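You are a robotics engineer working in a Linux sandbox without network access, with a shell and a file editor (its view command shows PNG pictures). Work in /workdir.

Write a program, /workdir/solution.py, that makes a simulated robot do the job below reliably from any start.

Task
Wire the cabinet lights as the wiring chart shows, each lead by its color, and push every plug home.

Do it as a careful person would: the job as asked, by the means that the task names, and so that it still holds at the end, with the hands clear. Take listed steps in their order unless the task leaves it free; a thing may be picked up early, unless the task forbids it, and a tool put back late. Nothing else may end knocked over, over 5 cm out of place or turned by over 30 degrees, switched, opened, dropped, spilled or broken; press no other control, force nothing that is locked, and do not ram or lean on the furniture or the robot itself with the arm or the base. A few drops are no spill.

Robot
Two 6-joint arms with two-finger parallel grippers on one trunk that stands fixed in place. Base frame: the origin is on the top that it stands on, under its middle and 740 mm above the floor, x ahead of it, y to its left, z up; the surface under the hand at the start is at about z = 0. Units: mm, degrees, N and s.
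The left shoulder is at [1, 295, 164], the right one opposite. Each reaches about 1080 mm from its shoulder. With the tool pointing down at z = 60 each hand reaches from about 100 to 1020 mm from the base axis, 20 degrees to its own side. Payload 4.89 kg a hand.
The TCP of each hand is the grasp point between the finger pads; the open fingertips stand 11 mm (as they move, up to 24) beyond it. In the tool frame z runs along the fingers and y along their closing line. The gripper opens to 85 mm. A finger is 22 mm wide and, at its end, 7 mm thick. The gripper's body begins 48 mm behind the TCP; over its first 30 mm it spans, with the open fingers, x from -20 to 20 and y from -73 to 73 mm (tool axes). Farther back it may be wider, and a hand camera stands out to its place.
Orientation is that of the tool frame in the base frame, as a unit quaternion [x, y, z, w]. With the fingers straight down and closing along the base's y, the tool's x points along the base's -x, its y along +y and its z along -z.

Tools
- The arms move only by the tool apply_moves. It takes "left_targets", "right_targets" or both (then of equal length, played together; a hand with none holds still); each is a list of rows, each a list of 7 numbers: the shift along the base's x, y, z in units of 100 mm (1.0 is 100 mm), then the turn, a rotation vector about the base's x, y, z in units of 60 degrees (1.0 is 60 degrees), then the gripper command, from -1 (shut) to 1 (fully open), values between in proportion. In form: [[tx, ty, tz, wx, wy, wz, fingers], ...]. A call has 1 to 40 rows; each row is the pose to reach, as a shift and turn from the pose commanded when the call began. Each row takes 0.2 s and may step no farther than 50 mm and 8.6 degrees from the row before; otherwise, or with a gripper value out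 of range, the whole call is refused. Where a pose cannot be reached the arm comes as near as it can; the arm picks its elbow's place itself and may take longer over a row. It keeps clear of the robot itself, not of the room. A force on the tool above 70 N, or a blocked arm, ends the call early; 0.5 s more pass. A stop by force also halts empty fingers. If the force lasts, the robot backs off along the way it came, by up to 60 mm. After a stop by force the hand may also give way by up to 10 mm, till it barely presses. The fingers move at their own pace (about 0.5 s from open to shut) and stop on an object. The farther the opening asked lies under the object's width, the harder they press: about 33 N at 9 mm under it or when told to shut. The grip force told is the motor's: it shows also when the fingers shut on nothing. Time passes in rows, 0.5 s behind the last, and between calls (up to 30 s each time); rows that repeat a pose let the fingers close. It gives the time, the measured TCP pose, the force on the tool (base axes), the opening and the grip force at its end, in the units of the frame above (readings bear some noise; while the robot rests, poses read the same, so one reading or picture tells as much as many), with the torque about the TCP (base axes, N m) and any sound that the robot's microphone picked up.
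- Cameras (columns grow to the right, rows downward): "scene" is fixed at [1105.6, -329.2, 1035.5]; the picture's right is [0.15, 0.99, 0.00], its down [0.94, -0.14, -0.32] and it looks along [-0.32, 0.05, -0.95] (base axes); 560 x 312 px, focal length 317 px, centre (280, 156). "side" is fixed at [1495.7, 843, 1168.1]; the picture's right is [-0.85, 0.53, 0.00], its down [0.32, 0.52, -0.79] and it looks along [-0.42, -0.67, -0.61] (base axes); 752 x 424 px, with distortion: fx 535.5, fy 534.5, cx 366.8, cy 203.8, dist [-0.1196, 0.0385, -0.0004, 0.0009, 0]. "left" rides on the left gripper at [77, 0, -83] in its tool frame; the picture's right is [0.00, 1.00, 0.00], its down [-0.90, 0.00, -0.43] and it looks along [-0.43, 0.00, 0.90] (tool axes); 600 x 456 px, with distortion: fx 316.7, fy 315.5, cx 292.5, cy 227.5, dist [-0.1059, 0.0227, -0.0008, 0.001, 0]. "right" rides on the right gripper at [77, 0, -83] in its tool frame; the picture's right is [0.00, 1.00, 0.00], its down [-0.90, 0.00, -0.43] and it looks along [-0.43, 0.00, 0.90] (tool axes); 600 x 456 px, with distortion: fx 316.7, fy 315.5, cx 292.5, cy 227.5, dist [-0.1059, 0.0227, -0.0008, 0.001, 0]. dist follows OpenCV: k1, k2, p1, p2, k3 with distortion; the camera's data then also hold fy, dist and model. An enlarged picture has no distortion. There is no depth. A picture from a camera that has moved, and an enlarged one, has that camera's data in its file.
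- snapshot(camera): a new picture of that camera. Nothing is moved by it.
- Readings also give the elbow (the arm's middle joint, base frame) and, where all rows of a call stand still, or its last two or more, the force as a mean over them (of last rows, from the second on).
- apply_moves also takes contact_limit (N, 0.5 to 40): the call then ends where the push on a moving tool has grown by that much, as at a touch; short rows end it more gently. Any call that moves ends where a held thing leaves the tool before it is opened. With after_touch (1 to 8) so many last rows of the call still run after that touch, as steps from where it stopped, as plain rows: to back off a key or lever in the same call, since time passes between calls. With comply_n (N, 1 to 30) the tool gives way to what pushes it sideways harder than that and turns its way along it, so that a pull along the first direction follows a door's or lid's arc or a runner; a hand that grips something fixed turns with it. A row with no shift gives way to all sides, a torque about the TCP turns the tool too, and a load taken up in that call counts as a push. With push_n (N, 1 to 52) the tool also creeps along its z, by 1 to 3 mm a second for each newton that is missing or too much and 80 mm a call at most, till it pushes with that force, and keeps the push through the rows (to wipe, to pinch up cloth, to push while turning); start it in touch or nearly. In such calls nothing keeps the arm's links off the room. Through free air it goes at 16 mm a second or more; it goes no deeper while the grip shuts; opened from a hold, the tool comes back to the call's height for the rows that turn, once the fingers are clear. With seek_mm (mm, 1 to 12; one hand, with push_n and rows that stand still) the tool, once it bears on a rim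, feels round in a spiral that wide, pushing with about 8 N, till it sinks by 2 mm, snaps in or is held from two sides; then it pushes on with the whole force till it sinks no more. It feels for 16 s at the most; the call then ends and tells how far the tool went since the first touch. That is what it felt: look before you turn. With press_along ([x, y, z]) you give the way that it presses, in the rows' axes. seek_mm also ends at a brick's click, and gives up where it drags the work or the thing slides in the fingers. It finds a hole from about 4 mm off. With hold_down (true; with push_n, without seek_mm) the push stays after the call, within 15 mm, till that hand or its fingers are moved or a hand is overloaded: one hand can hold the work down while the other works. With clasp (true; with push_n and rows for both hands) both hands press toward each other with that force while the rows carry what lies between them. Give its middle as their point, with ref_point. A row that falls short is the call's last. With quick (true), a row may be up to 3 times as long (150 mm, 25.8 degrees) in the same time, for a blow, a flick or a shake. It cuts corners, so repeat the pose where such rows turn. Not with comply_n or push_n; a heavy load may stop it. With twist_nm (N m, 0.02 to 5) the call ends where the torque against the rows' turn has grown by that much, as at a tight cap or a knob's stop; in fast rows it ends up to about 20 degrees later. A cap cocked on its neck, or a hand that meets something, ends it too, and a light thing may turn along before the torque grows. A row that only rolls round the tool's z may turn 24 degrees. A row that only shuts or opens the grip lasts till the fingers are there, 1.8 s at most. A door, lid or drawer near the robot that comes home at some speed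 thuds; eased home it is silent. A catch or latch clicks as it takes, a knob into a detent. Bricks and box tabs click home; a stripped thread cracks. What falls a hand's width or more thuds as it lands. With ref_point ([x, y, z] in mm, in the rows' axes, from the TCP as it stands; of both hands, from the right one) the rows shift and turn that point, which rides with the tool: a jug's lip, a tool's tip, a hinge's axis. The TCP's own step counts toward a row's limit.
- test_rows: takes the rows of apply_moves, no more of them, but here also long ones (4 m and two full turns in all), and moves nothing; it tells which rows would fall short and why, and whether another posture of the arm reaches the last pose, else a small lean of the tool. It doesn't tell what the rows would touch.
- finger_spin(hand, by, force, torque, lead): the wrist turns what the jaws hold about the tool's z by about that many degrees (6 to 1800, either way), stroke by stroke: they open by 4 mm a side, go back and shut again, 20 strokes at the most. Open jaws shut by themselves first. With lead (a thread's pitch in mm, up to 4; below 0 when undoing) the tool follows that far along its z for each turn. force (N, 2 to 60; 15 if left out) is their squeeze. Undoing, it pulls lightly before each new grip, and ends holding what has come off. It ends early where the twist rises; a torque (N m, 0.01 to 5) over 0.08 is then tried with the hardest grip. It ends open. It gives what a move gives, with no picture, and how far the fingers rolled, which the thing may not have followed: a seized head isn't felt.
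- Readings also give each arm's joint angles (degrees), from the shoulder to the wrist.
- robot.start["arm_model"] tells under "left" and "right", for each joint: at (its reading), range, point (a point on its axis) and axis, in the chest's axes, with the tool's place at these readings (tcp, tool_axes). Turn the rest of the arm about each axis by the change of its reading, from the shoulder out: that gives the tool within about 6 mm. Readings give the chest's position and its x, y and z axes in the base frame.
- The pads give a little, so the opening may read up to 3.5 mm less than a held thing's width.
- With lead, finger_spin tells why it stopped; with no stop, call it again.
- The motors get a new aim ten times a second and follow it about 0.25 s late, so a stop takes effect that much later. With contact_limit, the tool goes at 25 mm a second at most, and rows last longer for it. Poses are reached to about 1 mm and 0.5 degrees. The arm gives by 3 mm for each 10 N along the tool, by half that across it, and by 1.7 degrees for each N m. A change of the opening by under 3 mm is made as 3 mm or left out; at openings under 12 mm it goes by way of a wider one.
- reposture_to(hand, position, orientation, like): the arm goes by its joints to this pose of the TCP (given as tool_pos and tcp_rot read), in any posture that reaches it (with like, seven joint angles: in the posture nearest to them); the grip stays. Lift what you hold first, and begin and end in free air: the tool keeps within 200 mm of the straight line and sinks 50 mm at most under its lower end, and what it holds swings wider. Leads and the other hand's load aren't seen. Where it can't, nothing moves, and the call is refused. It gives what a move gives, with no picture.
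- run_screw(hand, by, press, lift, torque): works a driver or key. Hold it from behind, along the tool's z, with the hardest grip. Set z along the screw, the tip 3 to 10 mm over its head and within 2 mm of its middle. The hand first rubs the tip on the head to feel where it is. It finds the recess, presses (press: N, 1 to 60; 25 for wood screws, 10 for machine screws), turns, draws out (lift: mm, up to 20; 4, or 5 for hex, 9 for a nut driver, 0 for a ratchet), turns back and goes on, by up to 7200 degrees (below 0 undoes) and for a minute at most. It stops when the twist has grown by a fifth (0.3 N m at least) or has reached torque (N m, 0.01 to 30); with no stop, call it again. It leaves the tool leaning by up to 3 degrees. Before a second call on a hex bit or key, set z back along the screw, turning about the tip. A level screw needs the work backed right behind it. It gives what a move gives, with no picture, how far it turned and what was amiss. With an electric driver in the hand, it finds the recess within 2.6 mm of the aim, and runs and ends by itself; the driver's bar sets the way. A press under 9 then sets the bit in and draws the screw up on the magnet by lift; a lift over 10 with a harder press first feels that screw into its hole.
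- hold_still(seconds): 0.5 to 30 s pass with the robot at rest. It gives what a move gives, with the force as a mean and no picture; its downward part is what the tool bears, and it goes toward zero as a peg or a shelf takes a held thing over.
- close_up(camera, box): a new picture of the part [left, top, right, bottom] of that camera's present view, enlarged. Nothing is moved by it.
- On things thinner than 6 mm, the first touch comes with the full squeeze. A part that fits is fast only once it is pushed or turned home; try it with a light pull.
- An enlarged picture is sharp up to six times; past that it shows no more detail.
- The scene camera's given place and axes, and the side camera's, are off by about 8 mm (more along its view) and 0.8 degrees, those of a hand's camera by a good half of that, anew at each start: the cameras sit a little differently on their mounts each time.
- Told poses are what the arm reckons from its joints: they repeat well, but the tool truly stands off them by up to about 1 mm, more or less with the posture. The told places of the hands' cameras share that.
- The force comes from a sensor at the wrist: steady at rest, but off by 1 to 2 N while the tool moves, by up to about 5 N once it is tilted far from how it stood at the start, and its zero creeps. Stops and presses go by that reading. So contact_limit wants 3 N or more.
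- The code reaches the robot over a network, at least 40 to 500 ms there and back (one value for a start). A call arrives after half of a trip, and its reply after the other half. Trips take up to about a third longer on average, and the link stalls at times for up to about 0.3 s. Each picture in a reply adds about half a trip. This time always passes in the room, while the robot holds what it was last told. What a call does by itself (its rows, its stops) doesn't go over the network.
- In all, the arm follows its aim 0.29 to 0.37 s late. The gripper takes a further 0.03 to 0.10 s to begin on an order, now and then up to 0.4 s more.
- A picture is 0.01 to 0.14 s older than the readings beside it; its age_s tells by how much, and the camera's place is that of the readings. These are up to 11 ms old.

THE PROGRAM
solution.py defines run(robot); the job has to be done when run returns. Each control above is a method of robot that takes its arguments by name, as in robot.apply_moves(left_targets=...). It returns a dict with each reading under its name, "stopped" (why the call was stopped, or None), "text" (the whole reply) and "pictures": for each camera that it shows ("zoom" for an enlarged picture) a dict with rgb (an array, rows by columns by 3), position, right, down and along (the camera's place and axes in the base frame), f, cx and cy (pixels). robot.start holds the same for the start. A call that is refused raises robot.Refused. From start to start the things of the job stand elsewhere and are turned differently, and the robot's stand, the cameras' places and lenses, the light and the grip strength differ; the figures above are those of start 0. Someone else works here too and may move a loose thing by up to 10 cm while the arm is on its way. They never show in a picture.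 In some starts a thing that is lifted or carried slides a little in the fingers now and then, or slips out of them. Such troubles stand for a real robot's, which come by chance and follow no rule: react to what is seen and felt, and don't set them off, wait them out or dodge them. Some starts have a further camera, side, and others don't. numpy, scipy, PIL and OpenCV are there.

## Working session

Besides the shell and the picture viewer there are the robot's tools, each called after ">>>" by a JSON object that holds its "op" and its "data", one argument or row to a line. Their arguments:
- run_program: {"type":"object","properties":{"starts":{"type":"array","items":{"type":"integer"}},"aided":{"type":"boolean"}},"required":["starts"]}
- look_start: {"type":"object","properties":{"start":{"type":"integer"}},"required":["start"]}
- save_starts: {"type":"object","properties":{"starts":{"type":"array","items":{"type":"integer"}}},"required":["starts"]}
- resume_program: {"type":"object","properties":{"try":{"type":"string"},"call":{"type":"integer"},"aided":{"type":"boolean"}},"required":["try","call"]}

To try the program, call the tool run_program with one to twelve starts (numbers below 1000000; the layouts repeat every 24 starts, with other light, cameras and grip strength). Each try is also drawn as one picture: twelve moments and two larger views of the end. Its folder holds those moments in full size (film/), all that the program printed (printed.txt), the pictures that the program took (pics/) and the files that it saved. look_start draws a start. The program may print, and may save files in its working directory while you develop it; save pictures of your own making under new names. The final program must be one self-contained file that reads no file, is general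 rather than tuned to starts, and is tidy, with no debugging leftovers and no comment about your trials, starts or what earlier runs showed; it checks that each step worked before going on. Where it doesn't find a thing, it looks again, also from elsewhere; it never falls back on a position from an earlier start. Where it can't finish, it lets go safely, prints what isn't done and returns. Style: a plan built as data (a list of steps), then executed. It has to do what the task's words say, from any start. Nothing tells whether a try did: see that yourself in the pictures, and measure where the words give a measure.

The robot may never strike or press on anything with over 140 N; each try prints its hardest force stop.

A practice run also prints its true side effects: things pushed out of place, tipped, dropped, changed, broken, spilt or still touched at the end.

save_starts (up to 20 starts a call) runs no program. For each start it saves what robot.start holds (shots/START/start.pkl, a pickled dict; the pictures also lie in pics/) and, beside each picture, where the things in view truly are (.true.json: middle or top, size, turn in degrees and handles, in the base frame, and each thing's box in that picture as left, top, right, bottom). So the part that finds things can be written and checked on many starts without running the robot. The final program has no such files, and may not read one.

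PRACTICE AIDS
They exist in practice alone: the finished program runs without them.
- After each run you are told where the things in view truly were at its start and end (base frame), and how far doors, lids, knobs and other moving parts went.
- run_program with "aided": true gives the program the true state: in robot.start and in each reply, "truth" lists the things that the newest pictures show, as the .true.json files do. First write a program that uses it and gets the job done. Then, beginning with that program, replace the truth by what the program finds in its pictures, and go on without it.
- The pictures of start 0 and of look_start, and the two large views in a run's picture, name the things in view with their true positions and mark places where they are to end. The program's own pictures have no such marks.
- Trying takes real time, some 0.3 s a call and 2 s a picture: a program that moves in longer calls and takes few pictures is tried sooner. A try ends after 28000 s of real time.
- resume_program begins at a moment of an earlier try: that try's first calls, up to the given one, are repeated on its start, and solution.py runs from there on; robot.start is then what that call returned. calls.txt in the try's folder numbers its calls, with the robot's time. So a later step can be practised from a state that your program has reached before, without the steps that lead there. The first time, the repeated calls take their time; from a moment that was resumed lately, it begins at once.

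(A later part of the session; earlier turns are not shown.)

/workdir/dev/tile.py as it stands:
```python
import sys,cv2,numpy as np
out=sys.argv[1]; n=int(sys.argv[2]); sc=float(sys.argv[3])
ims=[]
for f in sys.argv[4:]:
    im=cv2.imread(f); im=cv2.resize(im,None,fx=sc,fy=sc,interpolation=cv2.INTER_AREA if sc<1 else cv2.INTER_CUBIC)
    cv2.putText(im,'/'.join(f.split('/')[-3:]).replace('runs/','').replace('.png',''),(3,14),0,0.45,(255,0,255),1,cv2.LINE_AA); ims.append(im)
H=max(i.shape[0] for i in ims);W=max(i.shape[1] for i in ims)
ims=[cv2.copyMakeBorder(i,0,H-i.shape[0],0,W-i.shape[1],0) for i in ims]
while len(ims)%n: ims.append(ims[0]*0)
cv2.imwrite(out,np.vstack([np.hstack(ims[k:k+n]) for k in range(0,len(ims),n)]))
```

>>> {"op": "run_program", "data": {
  "starts": [23,4,9,6,15,22,2,10],
  "aided": true
}}

```text
start 23: the program ran to its end; ended at 283 s after 131 calls; force stops 0; side effects: none; picture: runs/011_start23/film.png
truly, at the start (base frame, mm): red light lead middle [947.0, -653.0, 3.0]; red plug middle [833.0, -691.0, 7.0], turned 85.0 degrees; red plug middle [842.0, -596.0, 7.0], turned 85.0 degrees; yellow light lead middle [934.0, -360.0, 4.0]; yellow plug middle [851.0, -447.0, 7.0], turned 113.0 degrees; yellow plug middle [815.0, -358.0, 7.0], turned 113.0 degrees; blue light lead middle [969.0, -262.0, 4.0]; blue plug middle [857.0, -278.0, 7.0], turned 71.0 degrees; blue plug middle [869.0, -189.0, 7.0], turned 72.0 degrees; green light lead middle [964.0, -61.0, 3.0]; green plug middle [848.0, -30.0, 7.0], turned 51.0 degrees; green plug middle [908.0, 45.0, 7.0], turned 51.0 degrees; wiring chart middle [566.0, -496.0, 133.0], turned 90.0 degrees; contents label middle [760.0, 195.0, 75.0], turned 90.0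 degrees; label feeder middle [734.0, 195.0, 38.0], turned 90.0 degrees; shelf pin tub middle [855.0, 135.0, 17.0], turned 90.0 degrees
truly, at the end (base frame, mm): red light lead middle [912.0, -579.0, 18.0]; red plug middle [804.0, -630.0, 36.0], turned 90.0 degrees; red plug middle [804.0, -532.0, 36.0], turned 90.0 degrees; yellow light lead middle [892.0, -364.0, 17.0]; yellow plug middle [804.0, -494.0, 36.0], turned 90.0 degrees; yellow plug middle [804.0, -235.0, 36.0], turned 90.0 degrees; blue light lead middle [911.0, -394.0, 17.0]; blue plug middle [804.0, -456.0, 36.0], turned 90.0 degrees; blue plug middle [804.0, -330.0, 36.0], turned 90.0 degrees; green light lead middle [888.0, -281.0, 23.0]; green plug middle [804.0, -418.0, 36.0], turned 90.0 degrees; green plug middle [804.0, -140.0, 36.0], turned 90.0 degrees; shelf pin tub middle [855.0, 135.0, 17.0], turned 90.0 degrees; bumper box middle [930.0, 135.0, 10.0], turned 88.0 degrees; hinge box middle [1005.0, 135.0, 20.0], turned 88.0 degrees; wiring chart middle [566.0, -496.0, 133.0], turned 90.0 degrees
Plan: yellow lead into RANGE; yellow lead into 1; red lead into IN; red lead into SUPPLY; blue lead into 2; blue lead into SINK; green lead into 3; green lead into PANTRY
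green lead into PANTRY: the plug has to be gripped anew, in a better place
All plugs are home.
time 283.2 calls 131

start 4: the program ran to its end; ended at 309 s after 143 calls; force stops 0; side effects: none; picture: runs/011_start4/film.png
truly, at the start (base frame, mm): red light lead middle [925.0, -532.0, 3.0]; red plug middle [819.0, -589.0, 7.0], turned 95.0 degrees; red plug middle [812.0, -493.0, 7.0], turned 95.0 degrees; yellow light lead middle [930.0, -348.0, 4.0]; yellow plug middle [830.0, -414.0, 7.0], turned 97.0 degrees; yellow plug middle [814.0, -318.0, 7.0], turned 101.0 degrees; blue light lead middle [1039.0, -299.0, -2.0]; blue plug middle [919.0, -322.0, 7.0], turned 79.0 degrees; blue plug middle [945.0, -226.0, 7.0], turned 74.0 degrees; green light lead middle [885.0, -22.0, 3.0]; green plug middle [802.0, -109.0, 7.0], turned 112.0 degrees; green plug middle [765.0, -20.0, 7.0], turned 113.0 degrees; wiring chart middle [515.0, -407.0, 133.0], turned 89.0 degrees; contents label middle [710.0, 195.0, 75.0], turned 90.0 degrees; label feeder middle [684.0, 195.0, 38.0], turned 90.0 degrees; shelf pin tub middle [805.0, 135.0, 17.0], turned 90.0 degrees
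truly, at the end (base frame, mm): red light lead middle [863.0, -582.0, 18.0]; red plug middle [755.0, -630.0, 36.0], turned 90.0 degrees; red plug middle [754.0, -532.0, 36.0], turned 90.0 degrees; yellow light lead middle [843.0, -365.0, 18.0]; yellow plug middle [754.0, -494.0, 36.0], turned 91.0 degrees; yellow plug middle [755.0, -235.0, 35.0], turned 89.0 degrees; blue light lead middle [861.0, -395.0, 17.0]; blue plug middle [754.0, -456.0, 36.0], turned 90.0 degrees; blue plug middle [755.0, -330.0, 36.0], turned 90.0 degrees; green light lead middle [838.0, -280.0, 23.0]; green plug middle [754.0, -418.0, 36.0], turned 90.0 degrees; green plug middle [754.0, -140.0, 36.0], turned 90.0 degrees; wiring chart middle [515.0, -407.0, 133.0], turned 89.0 degrees; shelf pin tub middle [805.0, 135.0, 17.0], turned 90.0 degrees; bumper box middle [880.0, 135.0, 10.0], turned 88.0 degrees; hinge box middle [955.0, 135.0, 20.0], turned 88.0 degrees
Plan: red lead into SUPPLY; red lead into IN; yellow lead into RANGE; yellow lead into 1; blue lead into 2; blue lead into SINK; green lead into 3; green lead into PANTRY
blue lead into 2: the plug has shifted in the fingers
blue lead into SINK: the plug has to be gripped anew, in a better place
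All plugs are home.
time 309.1 calls 143

start 9: the program ran to its end; ended at 308 s after 121 calls; force stops 0; side effects: none; picture: runs/011_start9/film.png
truly, at the start (base frame, mm): red light lead middle [1017.0, -550.0, 3.0]; red plug middle [909.0, -605.0, 7.0], turned 93.0 degrees; red plug middle [904.0, -509.0, 7.0], turned 93.0 degrees; yellow light lead middle [932.0, -440.0, 3.0]; yellow plug middle [816.0, -467.0, 7.0], turned 80.0 degrees; yellow plug middle [833.0, -373.0, 7.0], turned 80.0 degrees; blue light lead middle [1019.0, -221.0, 3.0]; blue plug middle [915.0, -280.0, 7.0], turned 96.0 degrees; blue plug middle [904.0, -185.0, 7.0], turned 96.0 degrees; green light lead middle [851.0, 11.0, 3.0]; green plug middle [734.0, -16.0, 7.0], turned 79.0 degrees; green plug middle [751.0, 78.0, 7.0], turned 79.0 degrees; wiring chart middle [576.0, -384.0, 133.0], turned 89.0 degrees
truly, at the end (base frame, mm): red light lead middle [913.0, -582.0, 18.0]; red plug middle [805.0, -630.0, 36.0], turned 90.0 degrees; red plug middle [804.0, -532.0, 36.0], turned 90.0 degrees; yellow light lead middle [893.0, -365.0, 17.0]; yellow plug middle [805.0, -494.0, 36.0], turned 90.0 degrees; yellow plug middle [804.0, -235.0, 36.0], turned 89.0 degrees; blue light lead middle [911.0, -394.0, 17.0]; blue plug middle [804.0, -456.0, 36.0], turned 90.0 degrees; blue plug middle [804.0, -330.0, 36.0], turned 90.0 degrees; green light lead middle [888.0, -280.0, 23.0]; green plug middle [804.0, -418.0, 36.0], turned 90.0 degrees; green plug middle [804.0, -140.0, 36.0], turned 90.0 degrees; wiring chart middle [576.0, -384.0, 133.0], turned 89.0 degrees; shelf pin tub middle [855.0, 135.0, 17.0], turned 90.0 degrees; bumper box middle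 [930.0, 135.0, 10.0], turned 88.0 degrees; hinge box middle [1005.0, 135.0, 20.0], turned 88.0 degrees
Plan: red lead into SUPPLY; red lead into IN; yellow lead into RANGE; yellow lead into 1; blue lead into 2; blue lead into SINK; green lead into 3; green lead into PANTRY
All plugs are home.
time 307.1 calls 121

start 6: the program ran to its end; ended at 283 s after 122 calls; force stops 0; side effects: none; picture: runs/011_start6/film.png
truly, at the start (base frame, mm): red light lead middle [883.0, -581.0, 3.0]; red plug middle [789.0, -655.0, 7.0], turned 105.0 degrees; red plug middle [764.0, -563.0, 7.0], turned 105.0 degrees; yellow light lead middle [907.0, -381.0, 3.0]; yellow plug middle [824.0, -468.0, 7.0], turned 113.0 degrees; yellow plug middle [787.0, -380.0, 7.0], turned 113.0 degrees; blue light lead middle [1013.0, -204.0, 1.0]; blue plug middle [912.0, -268.0, 7.0], turned 99.0 degrees; blue plug middle [897.0, -173.0, 7.0], turned 99.0 degrees; green light lead middle [870.0, 54.0, 3.0]; green plug middle [789.0, -24.0, 7.0], turned 117.0 degrees; green plug middle [745.0, 61.0, 7.0], turned 117.0 degrees; wiring chart middle [480.0, -440.0, 133.0], turned 82.0 degrees; contents label middle [710.0, 195.0, 75.0], turned 90.0 degrees; label feeder middle [684.0, 195.0, 38.0], turned 90.0 degrees; shelf pin tub middle [805.0, 135.0, 17.0], turned 90.0 degrees
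truly, at the end (base frame, mm): red light lead middle [863.0, -579.0, 18.0]; red plug middle [755.0, -630.0, 36.0], turned 90.0 degrees; red plug middle [754.0, -532.0, 36.0], turned 90.0 degrees; yellow light lead middle [842.0, -364.0, 17.0]; yellow plug middle [754.0, -494.0, 36.0], turned 90.0 degrees; yellow plug middle [754.0, -235.0, 36.0], turned 90.0 degrees; blue light lead middle [861.0, -393.0, 18.0]; blue plug middle [754.0, -456.0, 36.0], turned 90.0 degrees; blue plug middle [754.0, -330.0, 36.0], turned 90.0 degrees; green light lead middle [838.0, -282.0, 24.0]; green plug middle [754.0, -418.0, 36.0], turned 90.0 degrees; green plug middle [754.0, -140.0, 36.0], turned 90.0 degrees; shelf pin tub middle [805.0, 135.0, 17.0], turned 90.0 degrees; bumper box middle [880.0, 135.0, 10.0], turned 88.0 degrees; hinge box middle [955.0, 135.0, 20.0], turned 88.0 degrees; wiring chart middle [480.0, -440.0, 133.0], turned 82.0 degrees
Plan: yellow lead into RANGE; yellow lead into 1; red lead into IN; red lead into SUPPLY; blue lead into 2; blue lead into SINK; green lead into 3; green lead into PANTRY
All plugs are home.
time 282.7 calls 122

start 15: the program ran to its end; ended at 284 s after 132 calls; force stops 0; side effects: none; picture: runs/011_start15/film.png
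truly, at the start (base frame, mm): red light lead middle [827.0, -727.0, 3.0]; red plug middle [719.0, -778.0, 7.0], turned 92.0 degrees; red plug middle [716.0, -682.0, 7.0], turned 92.0 degrees; yellow light lead middle [839.0, -580.0, 3.0]; yellow plug middle [719.0, -572.0, 7.0], turned 63.0 degrees; yellow plug middle [763.0, -487.0, 7.0], turned 63.0 degrees; blue light lead middle [892.0, -402.0, 3.0]; blue plug middle [774.0, -420.0, 7.0], turned 75.0 degrees; blue plug middle [798.0, -328.0, 7.0], turned 75.0 degrees; green light lead middle [715.0, -77.0, 3.0]; green plug middle [624.0, -156.0, 7.0], turned 107.0 degrees; green plug middle [596.0, -64.0, 7.0], turned 107.0 degrees; wiring chart middle [425.0, -553.0, 133.0], turned 100.0 degrees; contents label middle [660.0, 95.0, 75.0], turned 90.0 degrees; label feeder middle [634.0, 95.0, 38.0], turned 90.0 degrees
truly, at the end (base frame, mm): red light lead middle [813.0, -679.0, 18.0]; red plug middle [705.0, -730.0, 36.0], turned 90.0 degrees; red plug middle [705.0, -632.0, 36.0], turned 90.0 degrees; yellow light lead middle [793.0, -465.0, 20.0]; yellow plug middle [704.0, -594.0, 36.0], turned 90.0 degrees; yellow plug middle [704.0, -335.0, 36.0], turned 90.0 degrees; blue light lead middle [811.0, -495.0, 17.0]; blue plug middle [705.0, -556.0, 36.0], turned 90.0 degrees; blue plug middle [705.0, -430.0, 36.0], turned 90.0 degrees; green light lead middle [788.0, -379.0, 23.0]; green plug middle [704.0, -518.0, 36.0], turned 90.0 degrees; green plug middle [704.0, -240.0, 36.0], turned 90.0 degrees; shelf pin tub middle [755.0, 35.0, 17.0], turned 90.0 degrees; bumper box middle [830.0, 35.0, 10.0], turned 88.0 degrees; carton leaflet middle [476.0, 445.0, 133.0], turned 90.0 degrees; hinge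 box middle [905.0, 35.0, 20.0], turned 88.0 degrees
Plan: yellow lead into RANGE; yellow lead into 1; red lead into IN; red lead into SUPPLY; blue lead into 2; blue lead into SINK; green lead into 3; green lead into PANTRY
green lead into 3: the plug has to be gripped anew, in a better place
All plugs are home.
time 283.7 calls 132

start 22: the program ran to its end; ended at 394 s after 197 calls; force stops 0; side effects: none; picture: runs/011_start22/film.png
truly, at the start (base frame, mm): red light lead middle [807.0, -640.0, 3.0]; red plug middle [690.0, -663.0, 7.0], turned 79.0 degrees; red plug middle [709.0, -569.0, 7.0], turned 77.0 degrees; yellow light lead middle [838.0, -537.0, 3.0]; yellow plug middle [720.0, -509.0, 7.0], turned 53.0 degrees; yellow plug middle [780.0, -433.0, 7.0], turned 52.0 degrees; blue light lead middle [785.0, -210.0, 3.0]; blue plug middle [692.0, -286.0, 7.0], turned 105.0 degrees; blue plug middle [667.0, -193.0, 7.0], turned 105.0 degrees; green light lead middle [720.0, -62.0, 3.0]; green plug middle [604.0, -90.0, 7.0], turned 80.0 degrees; green plug middle [620.0, 4.0, 7.0], turned 80.0 degrees; carton leaflet middle [432.0, 493.0, 133.0], turned 92.0 degrees; wiring chart middle [419.0, -426.0, 133.0], turned 96.0 degrees; parts carton front top flap middle [636.0, 410.0, 2.0], turned to 0.0 degrees (shut 90.0, open 0.0); parts carton left top flap middle [640.0, 375.0, 9.0], turned to 0.0 degrees (shut 90.0, open 0.0)
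truly, at the end (base frame, mm): red light lead middle [763.0, -632.0, 17.0]; red plug middle [654.0, -680.0, 36.0], turned 90.0 degrees; red plug middle [655.0, -582.0, 35.0], turned 90.0 degrees; yellow light lead middle [742.0, -415.0, 16.0]; yellow plug middle [655.0, -544.0, 35.0], turned 90.0 degrees; yellow plug middle [654.0, -285.0, 36.0], turned 90.0 degrees; blue light lead middle [761.0, -439.0, 19.0]; blue plug middle [654.0, -506.0, 36.0], turned 91.0 degrees; blue plug middle [654.0, -380.0, 36.0], turned 90.0 degrees; green light lead middle [739.0, -328.0, 21.0]; green plug middle [655.0, -467.0, 36.0], turned 93.0 degrees; green plug middle [655.0, -190.0, 35.0], turned 90.0 degrees; wiring chart middle [419.0, -426.0, 133.0], turned 96.0 degrees; shelf pin tub middle [705.0, 85.0, 17.0], turned 90.0 degrees; bumper box middle [780.0, 85.0, 10.0], turned 88.0 degrees; hinge box middle [855.0, 85.0, 20.0], turned 88.0 degrees
truly, parts that move: parts carton front top flap turns from 90 (shut) to 0 (open) degrees: 0 at the start, 0 to 0 on the way, 0 at the end; parts carton left top flap turns from 90 (shut) to 0 (open) degrees: 0 at the start, 0 to 0 on the way, 0 at the end
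Plan: red lead into SUPPLY; red lead into IN; blue lead into 2; yellow lead into RANGE; yellow lead into 1; blue lead into SINK; green lead into 3; green lead into PANTRY
yellow lead into 1: the fingers met something on the way down
yellow lead into 1: the fingers met something on the way down
yellow lead into 1: the fingers met something on the way down
yellow lead into 1: the fingers met something on the way down
blue lead into 2: the plug has come out
blue lead into 2: the plug has to be gripped anew, in a better place
blue lead into 2: the lead is caught
blue lead into 2: the plug has to be gripped anew, in a better place
blue lead into 2: the lead is caught
blue lead into 2: the plug has to be gripped anew, in a better place
blue lead into 2: the lead is caught
blue lead into 2: there is no way to grip the plug
All plugs are home.
time 393.7 calls 197

start 2: the program ran to its end; ended at 305 s after 122 calls; force stops 0; side effects: none; picture: runs/011_start2/film.png
truly, at the start (base frame, mm): red light lead middle [914.0, -603.0, 3.0]; red plug middle [818.0, -674.0, 7.0], turned 103.0 degrees; red plug middle [796.0, -581.0, 7.0], turned 103.0 degrees; yellow light lead middle [867.0, -364.0, 3.0]; yellow plug middle [803.0, -465.0, 7.0], turned 124.0 degrees; yellow plug middle [749.0, -386.0, 7.0], turned 124.0 degrees; blue light lead middle [935.0, -311.0, 4.0]; blue plug middle [815.0, -309.0, 7.0], turned 66.0 degrees; blue plug middle [855.0, -222.0, 7.0], turned 66.0 degrees; green light lead middle [897.0, -77.0, 3.0]; green plug middle [809.0, -157.0, 7.0], turned 108.0 degrees; green plug middle [778.0, -66.0, 7.0], turned 108.0 degrees; wiring chart middle [450.0, -528.0, 133.0], turned 83.0 degrees; contents label middle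 [660.0, 145.0, 75.0], turned 90.0 degrees; label feeder middle [634.0, 145.0, 38.0], turned 90.0 degrees; shelf pin tub middle [755.0, 85.0, 17.0], turned 90.0 degrees
truly, at the end (base frame, mm): red light lead middle [813.0, -632.0, 18.0]; red plug middle [705.0, -680.0, 36.0], turned 90.0 degrees; red plug middle [704.0, -582.0, 36.0], turned 90.0 degrees; yellow light lead middle [792.0, -414.0, 16.0]; yellow plug middle [705.0, -544.0, 35.0], turned 90.0 degrees; yellow plug middle [704.0, -285.0, 36.0], turned 90.0 degrees; blue light lead middle [811.0, -443.0, 17.0]; blue plug middle [704.0, -506.0, 36.0], turned 90.0 degrees; blue plug middle [704.0, -380.0, 36.0], turned 90.0 degrees; green light lead middle [788.0, -330.0, 22.0]; green plug middle [705.0, -468.0, 35.0], turned 90.0 degrees; green plug middle [704.0, -190.0, 36.0], turned 90.0 degrees; shelf pin tub middle [755.0, 85.0, 17.0], turned 90.0 degrees; bumper box middle [830.0, 85.0, 10.0], turned 88.0 degrees; hinge box middle [905.0, 85.0, 20.0], turned 88.0 degrees; wiring chart middle [450.0, -528.0, 133.0], turned 83.0 degrees
Plan: red lead into SUPPLY; red lead into IN; yellow lead into RANGE; yellow lead into 1; blue lead into 2; blue lead into SINK; green lead into 3; green lead into PANTRY
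All plugs are home.
time 304.0 calls 122

start 10: the program ran to its end; ended at 280 s after 120 calls; force stops 0; side effects: none; picture: runs/011_start10/film.png
truly, at the start (base frame, mm): red light lead middle [877.0, -510.0, 3.0]; red plug middle [780.0, -581.0, 7.0], turned 103.0 degrees; red plug middle [759.0, -488.0, 7.0], turned 102.0 degrees; yellow light lead middle [839.0, -411.0, 3.0]; yellow plug middle [722.0, -440.0, 7.0], turned 81.0 degrees; yellow plug middle [739.0, -346.0, 7.0], turned 80.0 degrees; blue light lead middle [904.0, -253.0, 3.0]; blue plug middle [785.0, -238.0, 7.0], turned 59.0 degrees; blue plug middle [834.0, -155.0, 7.0], turned 59.0 degrees; green light lead middle [832.0, -1.0, 3.0]; green plug middle [729.0, -63.0, 7.0], turned 97.0 degrees; green plug middle [717.0, 33.0, 7.0], turned 97.0 degrees; wiring chart middle [465.0, -355.0, 133.0], turned 92.0 degrees
truly, at the end (base frame, mm): red light lead middle [813.0, -529.0, 18.0]; red plug middle [705.0, -580.0, 36.0], turned 90.0 degrees; red plug middle [704.0, -482.0, 36.0], turned 90.0 degrees; yellow light lead middle [793.0, -315.0, 18.0]; yellow plug middle [704.0, -444.0, 36.0], turned 90.0 degrees; yellow plug middle [704.0, -185.0, 36.0], turned 89.0 degrees; blue light lead middle [811.0, -345.0, 16.0]; blue plug middle [704.0, -406.0, 36.0], turned 90.0 degrees; blue plug middle [704.0, -280.0, 36.0], turned 90.0 degrees; green light lead middle [788.0, -230.0, 23.0]; green plug middle [705.0, -368.0, 35.0], turned 90.0 degrees; green plug middle [704.0, -90.0, 36.0], turned 90.0 degrees; wiring chart middle [465.0, -355.0, 133.0], turned 92.0 degrees; shelf pin tub middle [755.0, 185.0, 17.0], turned 90.0 degrees; bumper box middle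 [830.0, 185.0, 10.0], turned 88.0 degrees; hinge box middle [905.0, 185.0, 20.0], turned 88.0 degrees
Plan: yellow lead into RANGE; yellow lead into 1; red lead into IN; red lead into SUPPLY; blue lead into 2; blue lead into SINK; green lead into 3; green lead into PANTRY
All plugs are home.
time 279.1 calls 120
```

```bash
cd /workdir; mkdir -p keep && cp solution.py keep/v011.py; awk '/===== wire blue lead into 2/{f=1} f' runs/011_start22/log.txt | cut -c1-260 | sed -n '1,150p'
```

```text
===== wire blue lead into 2
  #43 t 79.8 r pos [ 732.  -273.3  134.4] [14.5 -0.2  0.1] err [-0.3  0.3  0.4] F [ 0.1 -0.3 -0.3] open 85.3 j4 83.1   
  picture call 44 snapshot
  plugs: y[139.  90.]/-37 m0.89 e[0.8 1.5 0. ]/-1 | b[ 26. 332.]/15 m0.95 e[ 2.  -0.9  0. ]/0 | b[ 51. 239.]/15 m0.93 e[ 1.2 -0.6  0. ]/-0 | b[205. 618.]/47 m0.64 e[-330.4  -65.4    0. ]/-32
Grasp(back=3, yaw=0.0, pitch=0, roll=0, opening=24, entry=0, tips=2.0) plug [ 51.3  238.68   7.  ] 15.361894869422237
  #45 t 82.5 r pos [ 693.8 -285.5   83.4] [15.6 -0.2  0.1] err [ 0.2 -0.5 -0.6] F [-0.3 -0.1  0.1] open 23.9 j4 94.1   
  #46 t 85.5 r pos [ 693.2 -284.8   25.9] [15.3  0.4 -0.2] err [-0.4  0.2 -0.1] F [-0.4 -0.1  0.6] open 23.9 j4 96.3 {'contact_limit': 5}  
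  #47 t 86.6 r pos [ 693.2 -284.8   26.1] [15.3  0.4 -0.2] err [-0.4  0.2  0.1] F [-0.5 -0.5  0.5] open 14.1 j4 96.3   
  #48 t 100.8 r pos [ 687.  -504.9   55.1] [ 0.2  0.3 -0.1] err [0.  0.2 0.1] F [0.7 0.3 0.3] open 14.1 j4 97.9 {'contact_limit': 7}  
  picture call 49 close_up
  held: nominal [ -3.   0. -19.] shift [ 0.44 -0.09  0.  ] pitch 0.0 match 0.928/0.934 true [ 2.11 -0.06 -0.11]
  #50 t 103.1 r pos [ 661.9 -505.2   55.5] [-0.2 -0.6 -0.1] err [ 1.9 -0.1  0.5] F [ 8.9 -1.6 -2.6] open 14.1 j4 103.3 {'contact_limit': 28}  
  #51 t 104.1 r pos [ 655.4 -505.2   55.5] [-0.2 -1.  -0.1] err [ 4.9 -0.1  0.5] F [17.5 -1.2 -4.2] open 14.1 j4 104.7 {'contact_limit': 35} heard: snap 
pressed 6 -0.77 True
  #52 t 105.0 r pos [ 655.6 -505.2   55.2] [-0.2 -0.3 -0.1] err [ 0.4 -0.1  0.2] F [ 3.9 -1.  -1.5] open 14.1 j4 104.1   
  #53 t 106.1 r pos [ 655.  -505.1   55. ] [-0.2 -0.3 -0.1] err [-0.2 -0.  -0. ] F [ 0.1 -0.1 -0.3] open 21.6 j4 104.2   
  #54 t 107.4 r pos [ 654.7 -505.1  115.6] [-0.2 -0.3 -0.1] err [-0.3  0.   0.6] F [ 0.   0.2 -0.4] open 21.6 j4 100.8   
===== wire yellow lead into RANGE
  #55 t 109.3 r pos [ 812.2 -458.8  133.6] [-37.2   0.1  -0.1] err [ 0.2  0.2 -0.4] F [-0.2  0.2  0. ] open 85.3 j4 68.4   
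  picture call 56 snapshot
  plugs: y[79. 16.]/-37 m0.83 e[2.2 0.7 0. ]/1 | y[138.  91.]/-37 m0.87 e[1.5 0.9 0. ]/-1
Grasp(back=3, yaw=0.0, pitch=0, roll=0, opening=24, entry=0, tips=2.0) plug [138.47  91.42   7.  ] -36.997002842448474
  #57 t 112.7 r pos [ 780.4 -434.8   84.2] [-37.1  -0.2   0.1] err [-0.2 -0.2  0.2] F [0.  0.  0.1] open 24.4 j4 79.5   
  #58 t 115.7 r pos [ 780.6 -434.3   25.8] [-37.1  -0.1   0.1] err [-0.   0.3 -0.2] F [0.  0.6 0.3] open 24.4 j4 82.2 {'contact_limit': 5}  
  #59 t 116.8 r pos [ 780.7 -434.4   26.2] [-37.1  -0.2   0.1] err [0.1 0.2 0.2] F [-0.1  0.6  0.9] open 14.1 j4 82.2   
  #60 t 127.8 r pos [ 686.2 -285.1   54.8] [0.2 0.1 0.2] err [-0.2 -0.3 -0.2] F [0.  0.3 0.2] open 14.1 j4 96.7 {'contact_limit': 7}  
  picture call 61 close_up
  held: nominal [ -3.  -0. -19.] shift [-0.29 -0.12  0.  ] pitch 0.0 match 0.943/0.945 true [ 1.83 -0.97  0.2 ]
  #62 t 130.1 r pos [ 662.5 -284.1   54.7] [ 0.2 -0.5 -0.3] err [ 2.3  0.6 -0.3] F [ 7.3 -0.2 -2.9] open 14.1 j4 101.4 {'contact_limit': 28}  
  #63 t 131.1 r pos [ 655.4 -284.2   54.7] [ 0.1 -1.1 -0.3] err [ 4.7  0.6 -0.3] F [17.5  1.2 -5.4] open 14.1 j4 103.1 {'contact_limit': 35} heard: snap 
pressed 6 -0.88 True
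  #64 t 132.0 r pos [ 655.8 -284.2   54.4] [ 0.2 -0.1 -0.2] err [ 0.5  0.5 -0.6] F [ 2.3  0.6 -1.5] open 14.1 j4 102.3   
  #65 t 133.1 r pos [ 655.8 -284.1   54.3] [ 0.2 -0.1 -0.2] err [ 0.5  0.6 -0.7] F [ 0.4  0.3 -0.2] open 21.6 j4 102.3   
  #66 t 134.4 r pos [ 656.  -283.2  114.7] [ 0.2 -0.1 -0.2] err [ 0.2  0.9 -0.3] F [-0.5  0.1  0.1] open 21.6 j4 98.8   
===== wire yellow lead into 1
  #67 t 136.5 r pos [ 752.6 -534.4  134.3] [-37.    0.3  -0.3] err [ 0.3 -0.8  0.3] F [-0.2  1.   0.5] open 85.3 j4 79.7   
  picture call 68 snapshot
  plugs: y[72. 20.]/32 m0.70 e[ 0.2 -1.   0. ]/-1
Grasp(back=3, yaw=0.0, pitch=16, roll=0, opening=24, entry=-20, tips=4.5) plug [72.4  20.12  7.  ] 32.05540979803935
  #69 t 141.7 r pos [ 703.4 -509.5   88.6] [31.6 15.9 -0. ] err [-0.3  0.2 -0. ] F [-1.2 -0.4  0.9] open 23.9 j4 82.1   
  #70 t 144.4 r pos [ 704.3 -509.6   47.2] [32.1 15.9  0.1] err [ 0.6  0.1 16.6] F [-0.9 -0.5  2. ] open 23.9 j4 84.2 {'contact_limit': 5}  STOP stopped in row 2 (right hand): the force on the tool changed by as much as was asked; the commanded pose now l
TROUBLE the fingers met something on the way down
  #71 t 145.3 r pos [ 704.  -509.3   47.1] [32.1 16.   0.2] err [-0.3  0.3 -0.1] F [-1.6  0.1  3. ] open 21.2 j4 84.1   
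  #72 t 146.6 r pos [ 703.2 -509.3  113.9] [32.1 15.9  0.1] err [-0.8  0.  -1.1] F [-0.7 -0.4 -0.1] open 20.8 j4 80.5   
===== wire yellow lead into 1
  #73 t 148.1 r pos [ 748.4 -481.3  134.2] [32.   0.3 -0. ] err [0.5 0.7 0.2] F [-0.8 -0.1 -0.3] open 84.8 j4 82.1   
  picture call 74 snapshot
  plugs: y[72. 19.]/33 m0.80 e[ 0.5 -0.3  0. ]/-1 | b[ 53. 281.]/-43 m0.74 e[ 2.3 -1.1  0. ]/3
Grasp(back=6, yaw=0.0, pitch=0, roll=0, opening=24, entry=-20, tips=4.5) plug [72.48 19.34  7.  ] 32.522133310626636
  #75 t 151.3 r pos [ 700.  -513.5   86.7] [32.5 -0.3 -0.1] err [-0.6 -0.9  0.2] F [0.1 0.3 0.1] open 23.5 j4 94.4   
  #76 t 153.9 r pos [ 700.1 -512.7   50.1] [32.5  0.2  0.2] err [-0.5 -0.1 21.6] F [-1.   0.1  3. ] open 23.9 j4 95.6 {'contact_limit': 5}  STOP stopped in row 2 (right hand): the force on the tool changed by as much as was asked; the commanded pose now l
TROUBLE the fingers met something on the way down
  #77 t 155.4 r pos [ 700.2 -512.4   50. ] [32.5  0.4  0.3] err [ 0.1  0.3 -0.1] F [-3.5  0.9  3.3] open 21.2 j4 95.4   
  #78 t 156.7 r pos [ 701.  -512.2  113.4] [32.5  0.2  0.2] err [ 0.8  0.2 -1.6] F [-0.1 -0.4  0. ] open 20.8 j4 92.0   
===== wire yellow lead into 1
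  #79 t 158.0 r pos [ 747.2 -481.9  134.1] [32.5  0.2  0.2] err [-0.6  0.6  0.1] F [-0.3 -0.2 -0.2] open 85.3 j4 82.2   
  picture call 80 snapshot
  plugs: y[72. 19.]/32 m0.77 e[ 1.  -0.6  0. ]/-0 | b[ 53. 281.]/-43 m0.73 e[ 2.7 -1.2  0. ]/3
Grasp(back=6, yaw=0.0, pitch=0, roll=0, opening=24, entry=-20, tips=4.5) plug [71.88 19.31  7.  ] 32.04255477527517
  #81 t 161.5 r pos [ 699.9 -512.7   87.2] [31.8 -0.3  0. ] err [-0.1 -0.2  0.7] F [-0.1  0.2  0.3] open 23.9 j4 94.1   
  #82 t 164.1 r pos [ 699.7 -512.7   50.3] [31.9 -0.   0.1] err [-0.3 -0.2 21.8] F [-1.3  0.4  2.2] open 23.9 j4 95.9 {'contact_limit': 5}  STOP stopped in row 2 (right hand): the force on the tool changed by as much as was asked; the commanded pose now l
TROUBLE the fingers met something on the way down
  #83 t 165.6 r pos [ 699.8 -512.3   50.2] [32.4  0.   0.3] err [ 0.1  0.4 -0.1] F [-4.1  0.9  3.1] open 21.2 j4 95.6   
  #84 t 166.9 r pos [ 700.4 -512.5  114.4] [32.3 -0.1  0.1] err [ 0.6 -0.2 -0.6] F [-0.1  0.2 -0.4] open 21.2 j4 92.2   
===== wire yellow lead into 1
  #85 t 168.2 r pos [ 746.8 -482.8  134. ] [32.5  0.1  0.1] err [-0.6 -0.   0. ] F [-0.6 -0.1  0.3] open 85.3 j4 82.5   
  picture call 86 snapshot
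  plugs: y[72. 19.]/36 m0.75 e[ 0.5 -0.1  0. ]/-3 | b[ 53. 281.]/-43 m0.74 e[ 2.5 -1.2  0. ]/3
Grasp(back=6, yaw=0.0, pitch=0, roll=0, opening=24, entry=-20, tips=4.5) plug [71.62 19.2   7.  ] 35.972114153374946
  #87 t 171.8 r pos [ 700.8 -513.1   86.4] [36.   0.1 -0.4] err [ 0.6  0.3 -0.1] F [0.4 0.3 0.2] open 23.9 j4 94.0   
  #88 t 174.6 r pos [ 701.1 -513.5   43.8] [35.9 -0.1  0.1] err [ 0.9 -0.1 15.3] F [3.3 0.1 0.8] open 23.9 j4 95.9 {'contact_limit': 5}  STOP stopped in row 2 (right hand): the force on the tool changed by as much as was asked; the commanded pose now l
TROUBLE the fingers met something on the way down
  #89 t 176.1 r pos [ 700.8 -513.3   43.4] [35.9 -0.1  0.1] err [-0.3  0.2 -0.4] F [1.8 0.9 0.3] open 20.8 j4 96.1   
  #90 t 177.5 r pos [ 699.7 -513.4  114.2] [35.9 -0.1  0.1] err [-1.1 -0.1 -0.8] F [ 0.3  0.5 -0.3] open 20.8 j4 92.4  heard: pop 
===== wire blue lead into SINK
  #91 t 180.2 r pos [ 723.9 -182.1  133.8] [14.7  0.3  0. ] err [ 0.2  0.  -0.2] F [ 0.3  1.  -0.3] open 85.3 j4 79.0   
  picture call 92 snapshot
  plugs: b[ 52. 278.]/-40 m0.96 e[0.8 1.  0. ]/-0 | b[199. 622.]/-92 m0.65 e[ 347.6 -135.5    0. ]/52 | g[-36. 435.]/-10 m0.95 e[1.3 0.4 0. ]/0
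  #93 t 184.7 r pos [ 724.2 -273.2  134.5] [-39.9   0.    0.1] err [ 0.2 -0.1  0.5] F [ 0.   0.6 -0.1] open 85.3 j4 84.5   
  picture call 94 snapshot
  plugs: y[65. 20.]/-80 m0.68 e[1.8 8.1 0. ]/113 | b[19. 21.]/31 m0.94 e[1.8 0.7 0. ]/-4 | b[ 52. 279.]/-40 m0.96 e[1.  0.7 0. ]/-0
Grasp(back=3, yaw=0.0, pitch=-8, roll=0, opening=24, entry=0, tips=2.0) plug [ 52.47 278.56   7.  ] -39.778489851953424
  #95 t 188.4 r pos [ 692.3 -246.2   85.8] [-39.9  -8.3   0.1] err [ 0.4 -0.2  0.5] F [-0.7  0.5 -0.1] open 24.4 j4 96.6   
  #96 t 191.4 r pos [ 692.  -245.2   26.5] [-39.9  -8.3   0.1] err [ 0.1  0.8 -0.8] F [-1.1  0.6 -0.3] open 24.4 j4 99.1 {'contact_limit': 5}  
  #97 t 192.5 r pos [ 691.1 -246.2   26.9] [-39.7  -8.   -0.4] err [-0.8 -0.2 -0.4] F [-0.4  0.7 -0.3] open 14.1 j4 98.9   
  #98 t 203.2 r pos [ 683.7 -379.    56.5] [ 0.2 -7.9 -0.1] err [-0.1  0.3  0.2] F [ 0.1 -0.2 -0.6] open 14.1 j4 106.1 {'contact_limit': 7}  
  picture call 99 close_up
  held: nominal [ -2.97  -0.   -20.08] shift [-0.86 -0.32  0.  ] pitch 0.0 match 0.912/0.907 true [ 0.47 -0.96  0.8 ]
  #100 t 205.5 r pos [ 659.7 -379.5   55. ] [ 0.1 -8.4 -0. ] err [ 1.6 -0.4 -1.3] F [ 6.3  2.4 -0.7] open 14.1 j4 110.7 {'contact_limit': 28}  
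  #101 t 206.6 r pos [ 653.4 -379.4   55.5] [ 0.  -9.1 -0.1] err [ 4.8 -0.3 -0.8] F [17.1  1.3 -4.3] open 14.1 j4 112.2 {'contact_limit': 35} heard: snap 
pressed 6 -0.85 True
  #102 t 207.5 r pos [ 653.7 -379.4   55.3] [ 0.1 -8.4 -0.1] err [ 0.4 -0.3 -1. ] F [ 3.1  1.4 -2.1] open 14.1 j4 111.7   
  #103 t 209.0 r pos [ 653.7 -379.5   55.3] [ 0.  -8.5 -0.1] err [ 0.4 -0.4 -1. ] F [-0.7  0.4 -0.3] open 21.6 j4 111.7   
  #104 t 210.3 r pos [ 653.5 -379.2  114.5] [ 0.  -8.5 -0.1] err [-0.2  0.3 -0.5] F [ 0.1  1.  -0.9] open 21.6 j4 108.6   
===== wire green lead into 3
  #105 t 212.6 r pos [677.8 -97.3 133.6] [-10.2  -0.2  -0.1] err [-0.6  0.1 -0.4] F [-0.4  0.  -0.2] open 85.3 j4 81.2   
  picture call 106 snapshot
  plugs: y[128. 626.]/-88 m0.66 e[ 384.  -122.6   29. ]/88 | g[-37. 434.]/-9 m0.92 e[1.9 0.6 0. ]/-1 | g[-20. 529.]/-10 m0.95 e[ 1.7 -0.3  0. ]/0
Grasp(back=3, yaw=0.0, pitch=0, roll=0, opening=24, entry=0, tips=2.0) plug [-36.81 434.33   7.  ] -9.101548236124946
  #107 t 216.3 r pos [604.8 -91.6  84. ] [-9.1  0.3  0.3] err [-0.2 -0.8  0. ] F [ 0.1  0.6 -0.1] open 24.4 j4 96.2   
  #108 t 219.3 r pos [605.8 -91.   25.9] [-9.1  0.2 -0.2] err [ 0.8 -0.2 -0.1] F [0.  0.7 0.7] open 24.4 j4 98.4 {'contact_limit': 5}  
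  #109 t 220.4 r pos [605.7 -91.   25.9] [-9.1 -0.4 -0.1] err [ 0.7 -0.2 -0.1] F [-0.1  0.1  0.3] open 14.1 j4 98.8   
  #110 t 244.4 r pos [ 687.2 -466.8   55. ] [ 0.1 -0.1 -0.5] err [ 0.3  0.6 -0. ] F [0.4 0.4 0.4] open 14.1 j4 99.1 {'contact_limit': 7}  
  picture call 111 close_up
  held: nominal [ -3.  -0. -19.] shift [-0.12 -0.37  0.  ] pitch 0.0 match 0.926/0.933 true [ 0.76 -1.05  1.  ]
  #112 t 246.7 r pos [ 662.8 -467.2   54.9] [ 0.1 -0.7  0.2] err [ 2.3 -0.1 -0.1] F [ 7.4  0.7 -4.4] open 14.1 j4 103.9 {'contact_limit': 28}  
  #113 t 247.7 r pos [ 656.  -467.    54.8] [ 0.1 -1.   0.1] err [ 5.   0.1 -0.2] F [17.1 -0.2 -3.6] open 14.1 j4 105.3 {'contact_limit': 35} heard: snap 
pressed 6 -0.63 True
  #114 t 248.6 r pos [ 656.2 -467.1   54.5] [ 0.1 -0.2  0.2] err [ 0.4  0.  -0.5] F [ 0.6  0.1 -0.9] open 14.1 j4 104.6   
  #115 t 249.7 r pos [ 656.2 -467.2   55.5] [ 0.1 -0.1  0.2] err [ 0.4 -0.1  0.5] F [0.1 0.3 0. ] open 21.6 j4 104.6   
  #116 t 251.0 r pos [ 656.4 -467.5  115.9] [0.1 0.1 0.5] err [ 0.2 -0.3  0.9] F [-0.1  0.1 -0.9] open 21.6 j4 100.8   
===== wire green lead into PANTRY
  #117 t 254.2 r pos [694.5  -2.9 133.2] [-10.4   0.    0.1] err [ 0.3 -0.  -0.8] F [0.5 0.2 0. ] open 85.3 j4 67.3   
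  picture call 118 snapshot
  plugs: y[127. 593.]/90 m0.70 e[-355.   108.2   29. ]/-90 | y[128. 627.]/-92 m0.70 e[ 390.5 -101.7   29. ]/92 | g[ 95. 320.]/-57 m0.89 e[-0.6  1.7  0. ]/-0
  #119 t 257.9 r pos [ 756.5 -239.9  133.7] [-56.6  -0.1   0.1] err [-0.4 -0.3 -0.3] F [0.  0.9 0.4] open 85.3 j4 76.4   
  picture call 120 snapshot
  plugs: g[ 94. 322.]/-56 m0.93 e[1.4 1.3 0. ]/-1
Grasp(back=3, yaw=0.0, pitch=0, roll=0, opening=24, entry=0, tips=2.0) plug [ 93.96 321.8    7.  ] -56.47972553958971
  #121 t 261.4 r pos [ 735.3 -204.6   84.1] [-56.8  -0.1   0.1] err [0.5 0.4 0.1] F [-0.5  0.2  0.3] open 23.9 j4 81.9   
  #122 t 264.4 r pos [ 734.4 -205.1   26. ] [-56.3  -0.1  -0.1] err [-0.4 -0.1  0. ] F [ 0.5 -0.2  0.3] open 23.9 j4 84.7 {'contact_limit': 5}  
  #123 t 265.5 r pos [ 734.5 -205.1   26.2] [-56.3  -0.1   0.1] err [-0.3 -0.1  0.2] F [1.2 0.3 1.1] open 14.1 j4 84.7   
  #124 t 271.5 r pos [ 686.  -189.8   55.2] [ 0.3 -0.1 -0.1] err [-0.1 -0.1  0.2] F [ 0.   0.4 -0.2] open 14.1 j4 91.8 {'contact_limit': 7}  
  picture call 125 close_up
  held: nominal [ -3.   0. -19.] shift [-1.11 -0.59  0.  ] pitch 0.0 match 0.943/0.948 true [ 0.96 -0.15 -0.2 ]
  #126 t 273.9 r pos [ 661.8 -189.2   54.3] [ 0.3 -0.5 -0.1] err [ 1.1 -0.1 -0.7] F [ 6.2  1.1 -3.4] open 14.1 j4 96.5 {'contact_limit': 28}  
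  #127 t 275.1 r pos [ 655.8 -189.3   54.9] [ 0.2 -1.3 -0.1] err [ 4.6 -0.1 -0.1] F [16.1 -0.3 -4.6] open 14.1 j4 98.0 {'contact_limit': 35} heard: snap 
pressed 6 -1.02 True
  #128 t 275.9 r pos [ 656.2 -189.3   54.6] [ 0.2 -0.3 -0.2] err [ 0.5 -0.1 -0.4] F [ 4.3  0.3 -2.6] open 14.1 j4 97.3   
  #129 t 277.6 r pos [ 656.2 -189.3   54.6] [ 0.2 -0.3 -0.2] err [ 0.5 -0.1 -0.4] F [ 0.1  0.3 -0.3] open 21.6 j4 97.3   
  #130 t 278.9 r pos [ 656.3 -189.3  115.4] [ 0.2 -0.5 -0.2] err [0.1 0.  0.4] F [-0.4  0.  -1. ] open 21.6 j4 93.9   
  #131 t 281.6 r pos [ 742.2 -572.7  116.7] [0.2 0.3 0. ] err [ 0.1  0.2 -0.3] F [-0.3  0.6 -0.9] open 85.3 j4 81.5   
  picture call 132 snapshot
inspect 0 -0.81 -0.92 0.94
inspect 1 -0.27 -0.6 0.91
inspect 3 9.32 -2.66 0.61
inspect 4 -0.85 0.15 0.97
  #133 t 284.3 r pos [ 741.  -283.7  116.8] [ 0.1  0.  -0.3] err [-0.4  0.6 -0.2] F [-0.4 -0.3 -0.2] open 85.3 j4 82.8   
  picture call 134 snapshot
inspect 5 -0.98 -0.38 0.96
inspect 6 -0.03 0.0 0.92
inspect 7 -0.14 -0.62 0.95
===== wire blue lead into 2
  #135 t 286.6 r pos [ 715.7 -482.9  134.3] [30.6 -0.2  0.4] err [-0.5 -0.9  0.3] F [-0.1  0.8 -0.4] open 85.3 j4 88.5   
  picture call 136 snapshot
  plugs: y[74. 21.]/38 m0.91 e[-0.2 -1.   0. ]/-0 | b[20. 27.]/16 m0.96 e[ 1.1 -0.6  0. ]/-0
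Grasp(back=-5, yaw=0.0, pitch=12, roll=10, opening=19, entry=0, tips=2.0) plug [19.82 26.82  7.  ] 16.053330313819657
  #137 t 291.3 r pos [ 661.3 -501.4   87.9] [16.4 12.  10. ] err [ 0.4  0.3 -0.4] F [0.2 0.4 1.3] open 18.9 j4 87.9   
  #138 t 294.3 r pos [ 660.9 -501.5   30.4] [15.9 12.   9.6] err [0.  0.2 0.1] F [-0.1 -0.5  0.5] open 18.9 j4 91.2 {'contact_limit': 5}  
  #139 t 295.4 r pos [ 661.2 -501.6   30.9] [15.8 12.1  9.5] err [0.3 0.1 0.6] F [ 1.3 -0.4  1.9] open 14.7 j4 91.1   
```

```bash
cd /workdir && ls runs/011_start22/pics | grep png | tr '\n' ' '; python dev/tile.py dev/t.png 4 0.75 $(ls runs/011_start22/pics/*_right.png | sed -n '10,25p')
```

```text
000_left.png 000_right.png 000_scene.png 000_side.png 005_right.png 007_right.png 009_right.png 012_right.png 014_right.png 016_right.png 019_right.png 021_right.png 024_right.png 031_zoom.png 039_right.png 046_zoom.png 054_right.png 061_zoom.png 069_right.png 076_zoom.png 084_right.png 091_right.png 098_right.png 105_right.png 112_right.png 115_right.png 121_zoom.png 128_right.png 135_zoom.png 142_right.png 145_right.png 151_zoom.png 158_right.png 160_right.png 163_right.png 173_right.png 182_right.png 192_right.png 197_right.png 202_zoom.png 210_right.png 212_right.png 214_right.png 220_zoom.png 227_right.png 229_right.png 
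```

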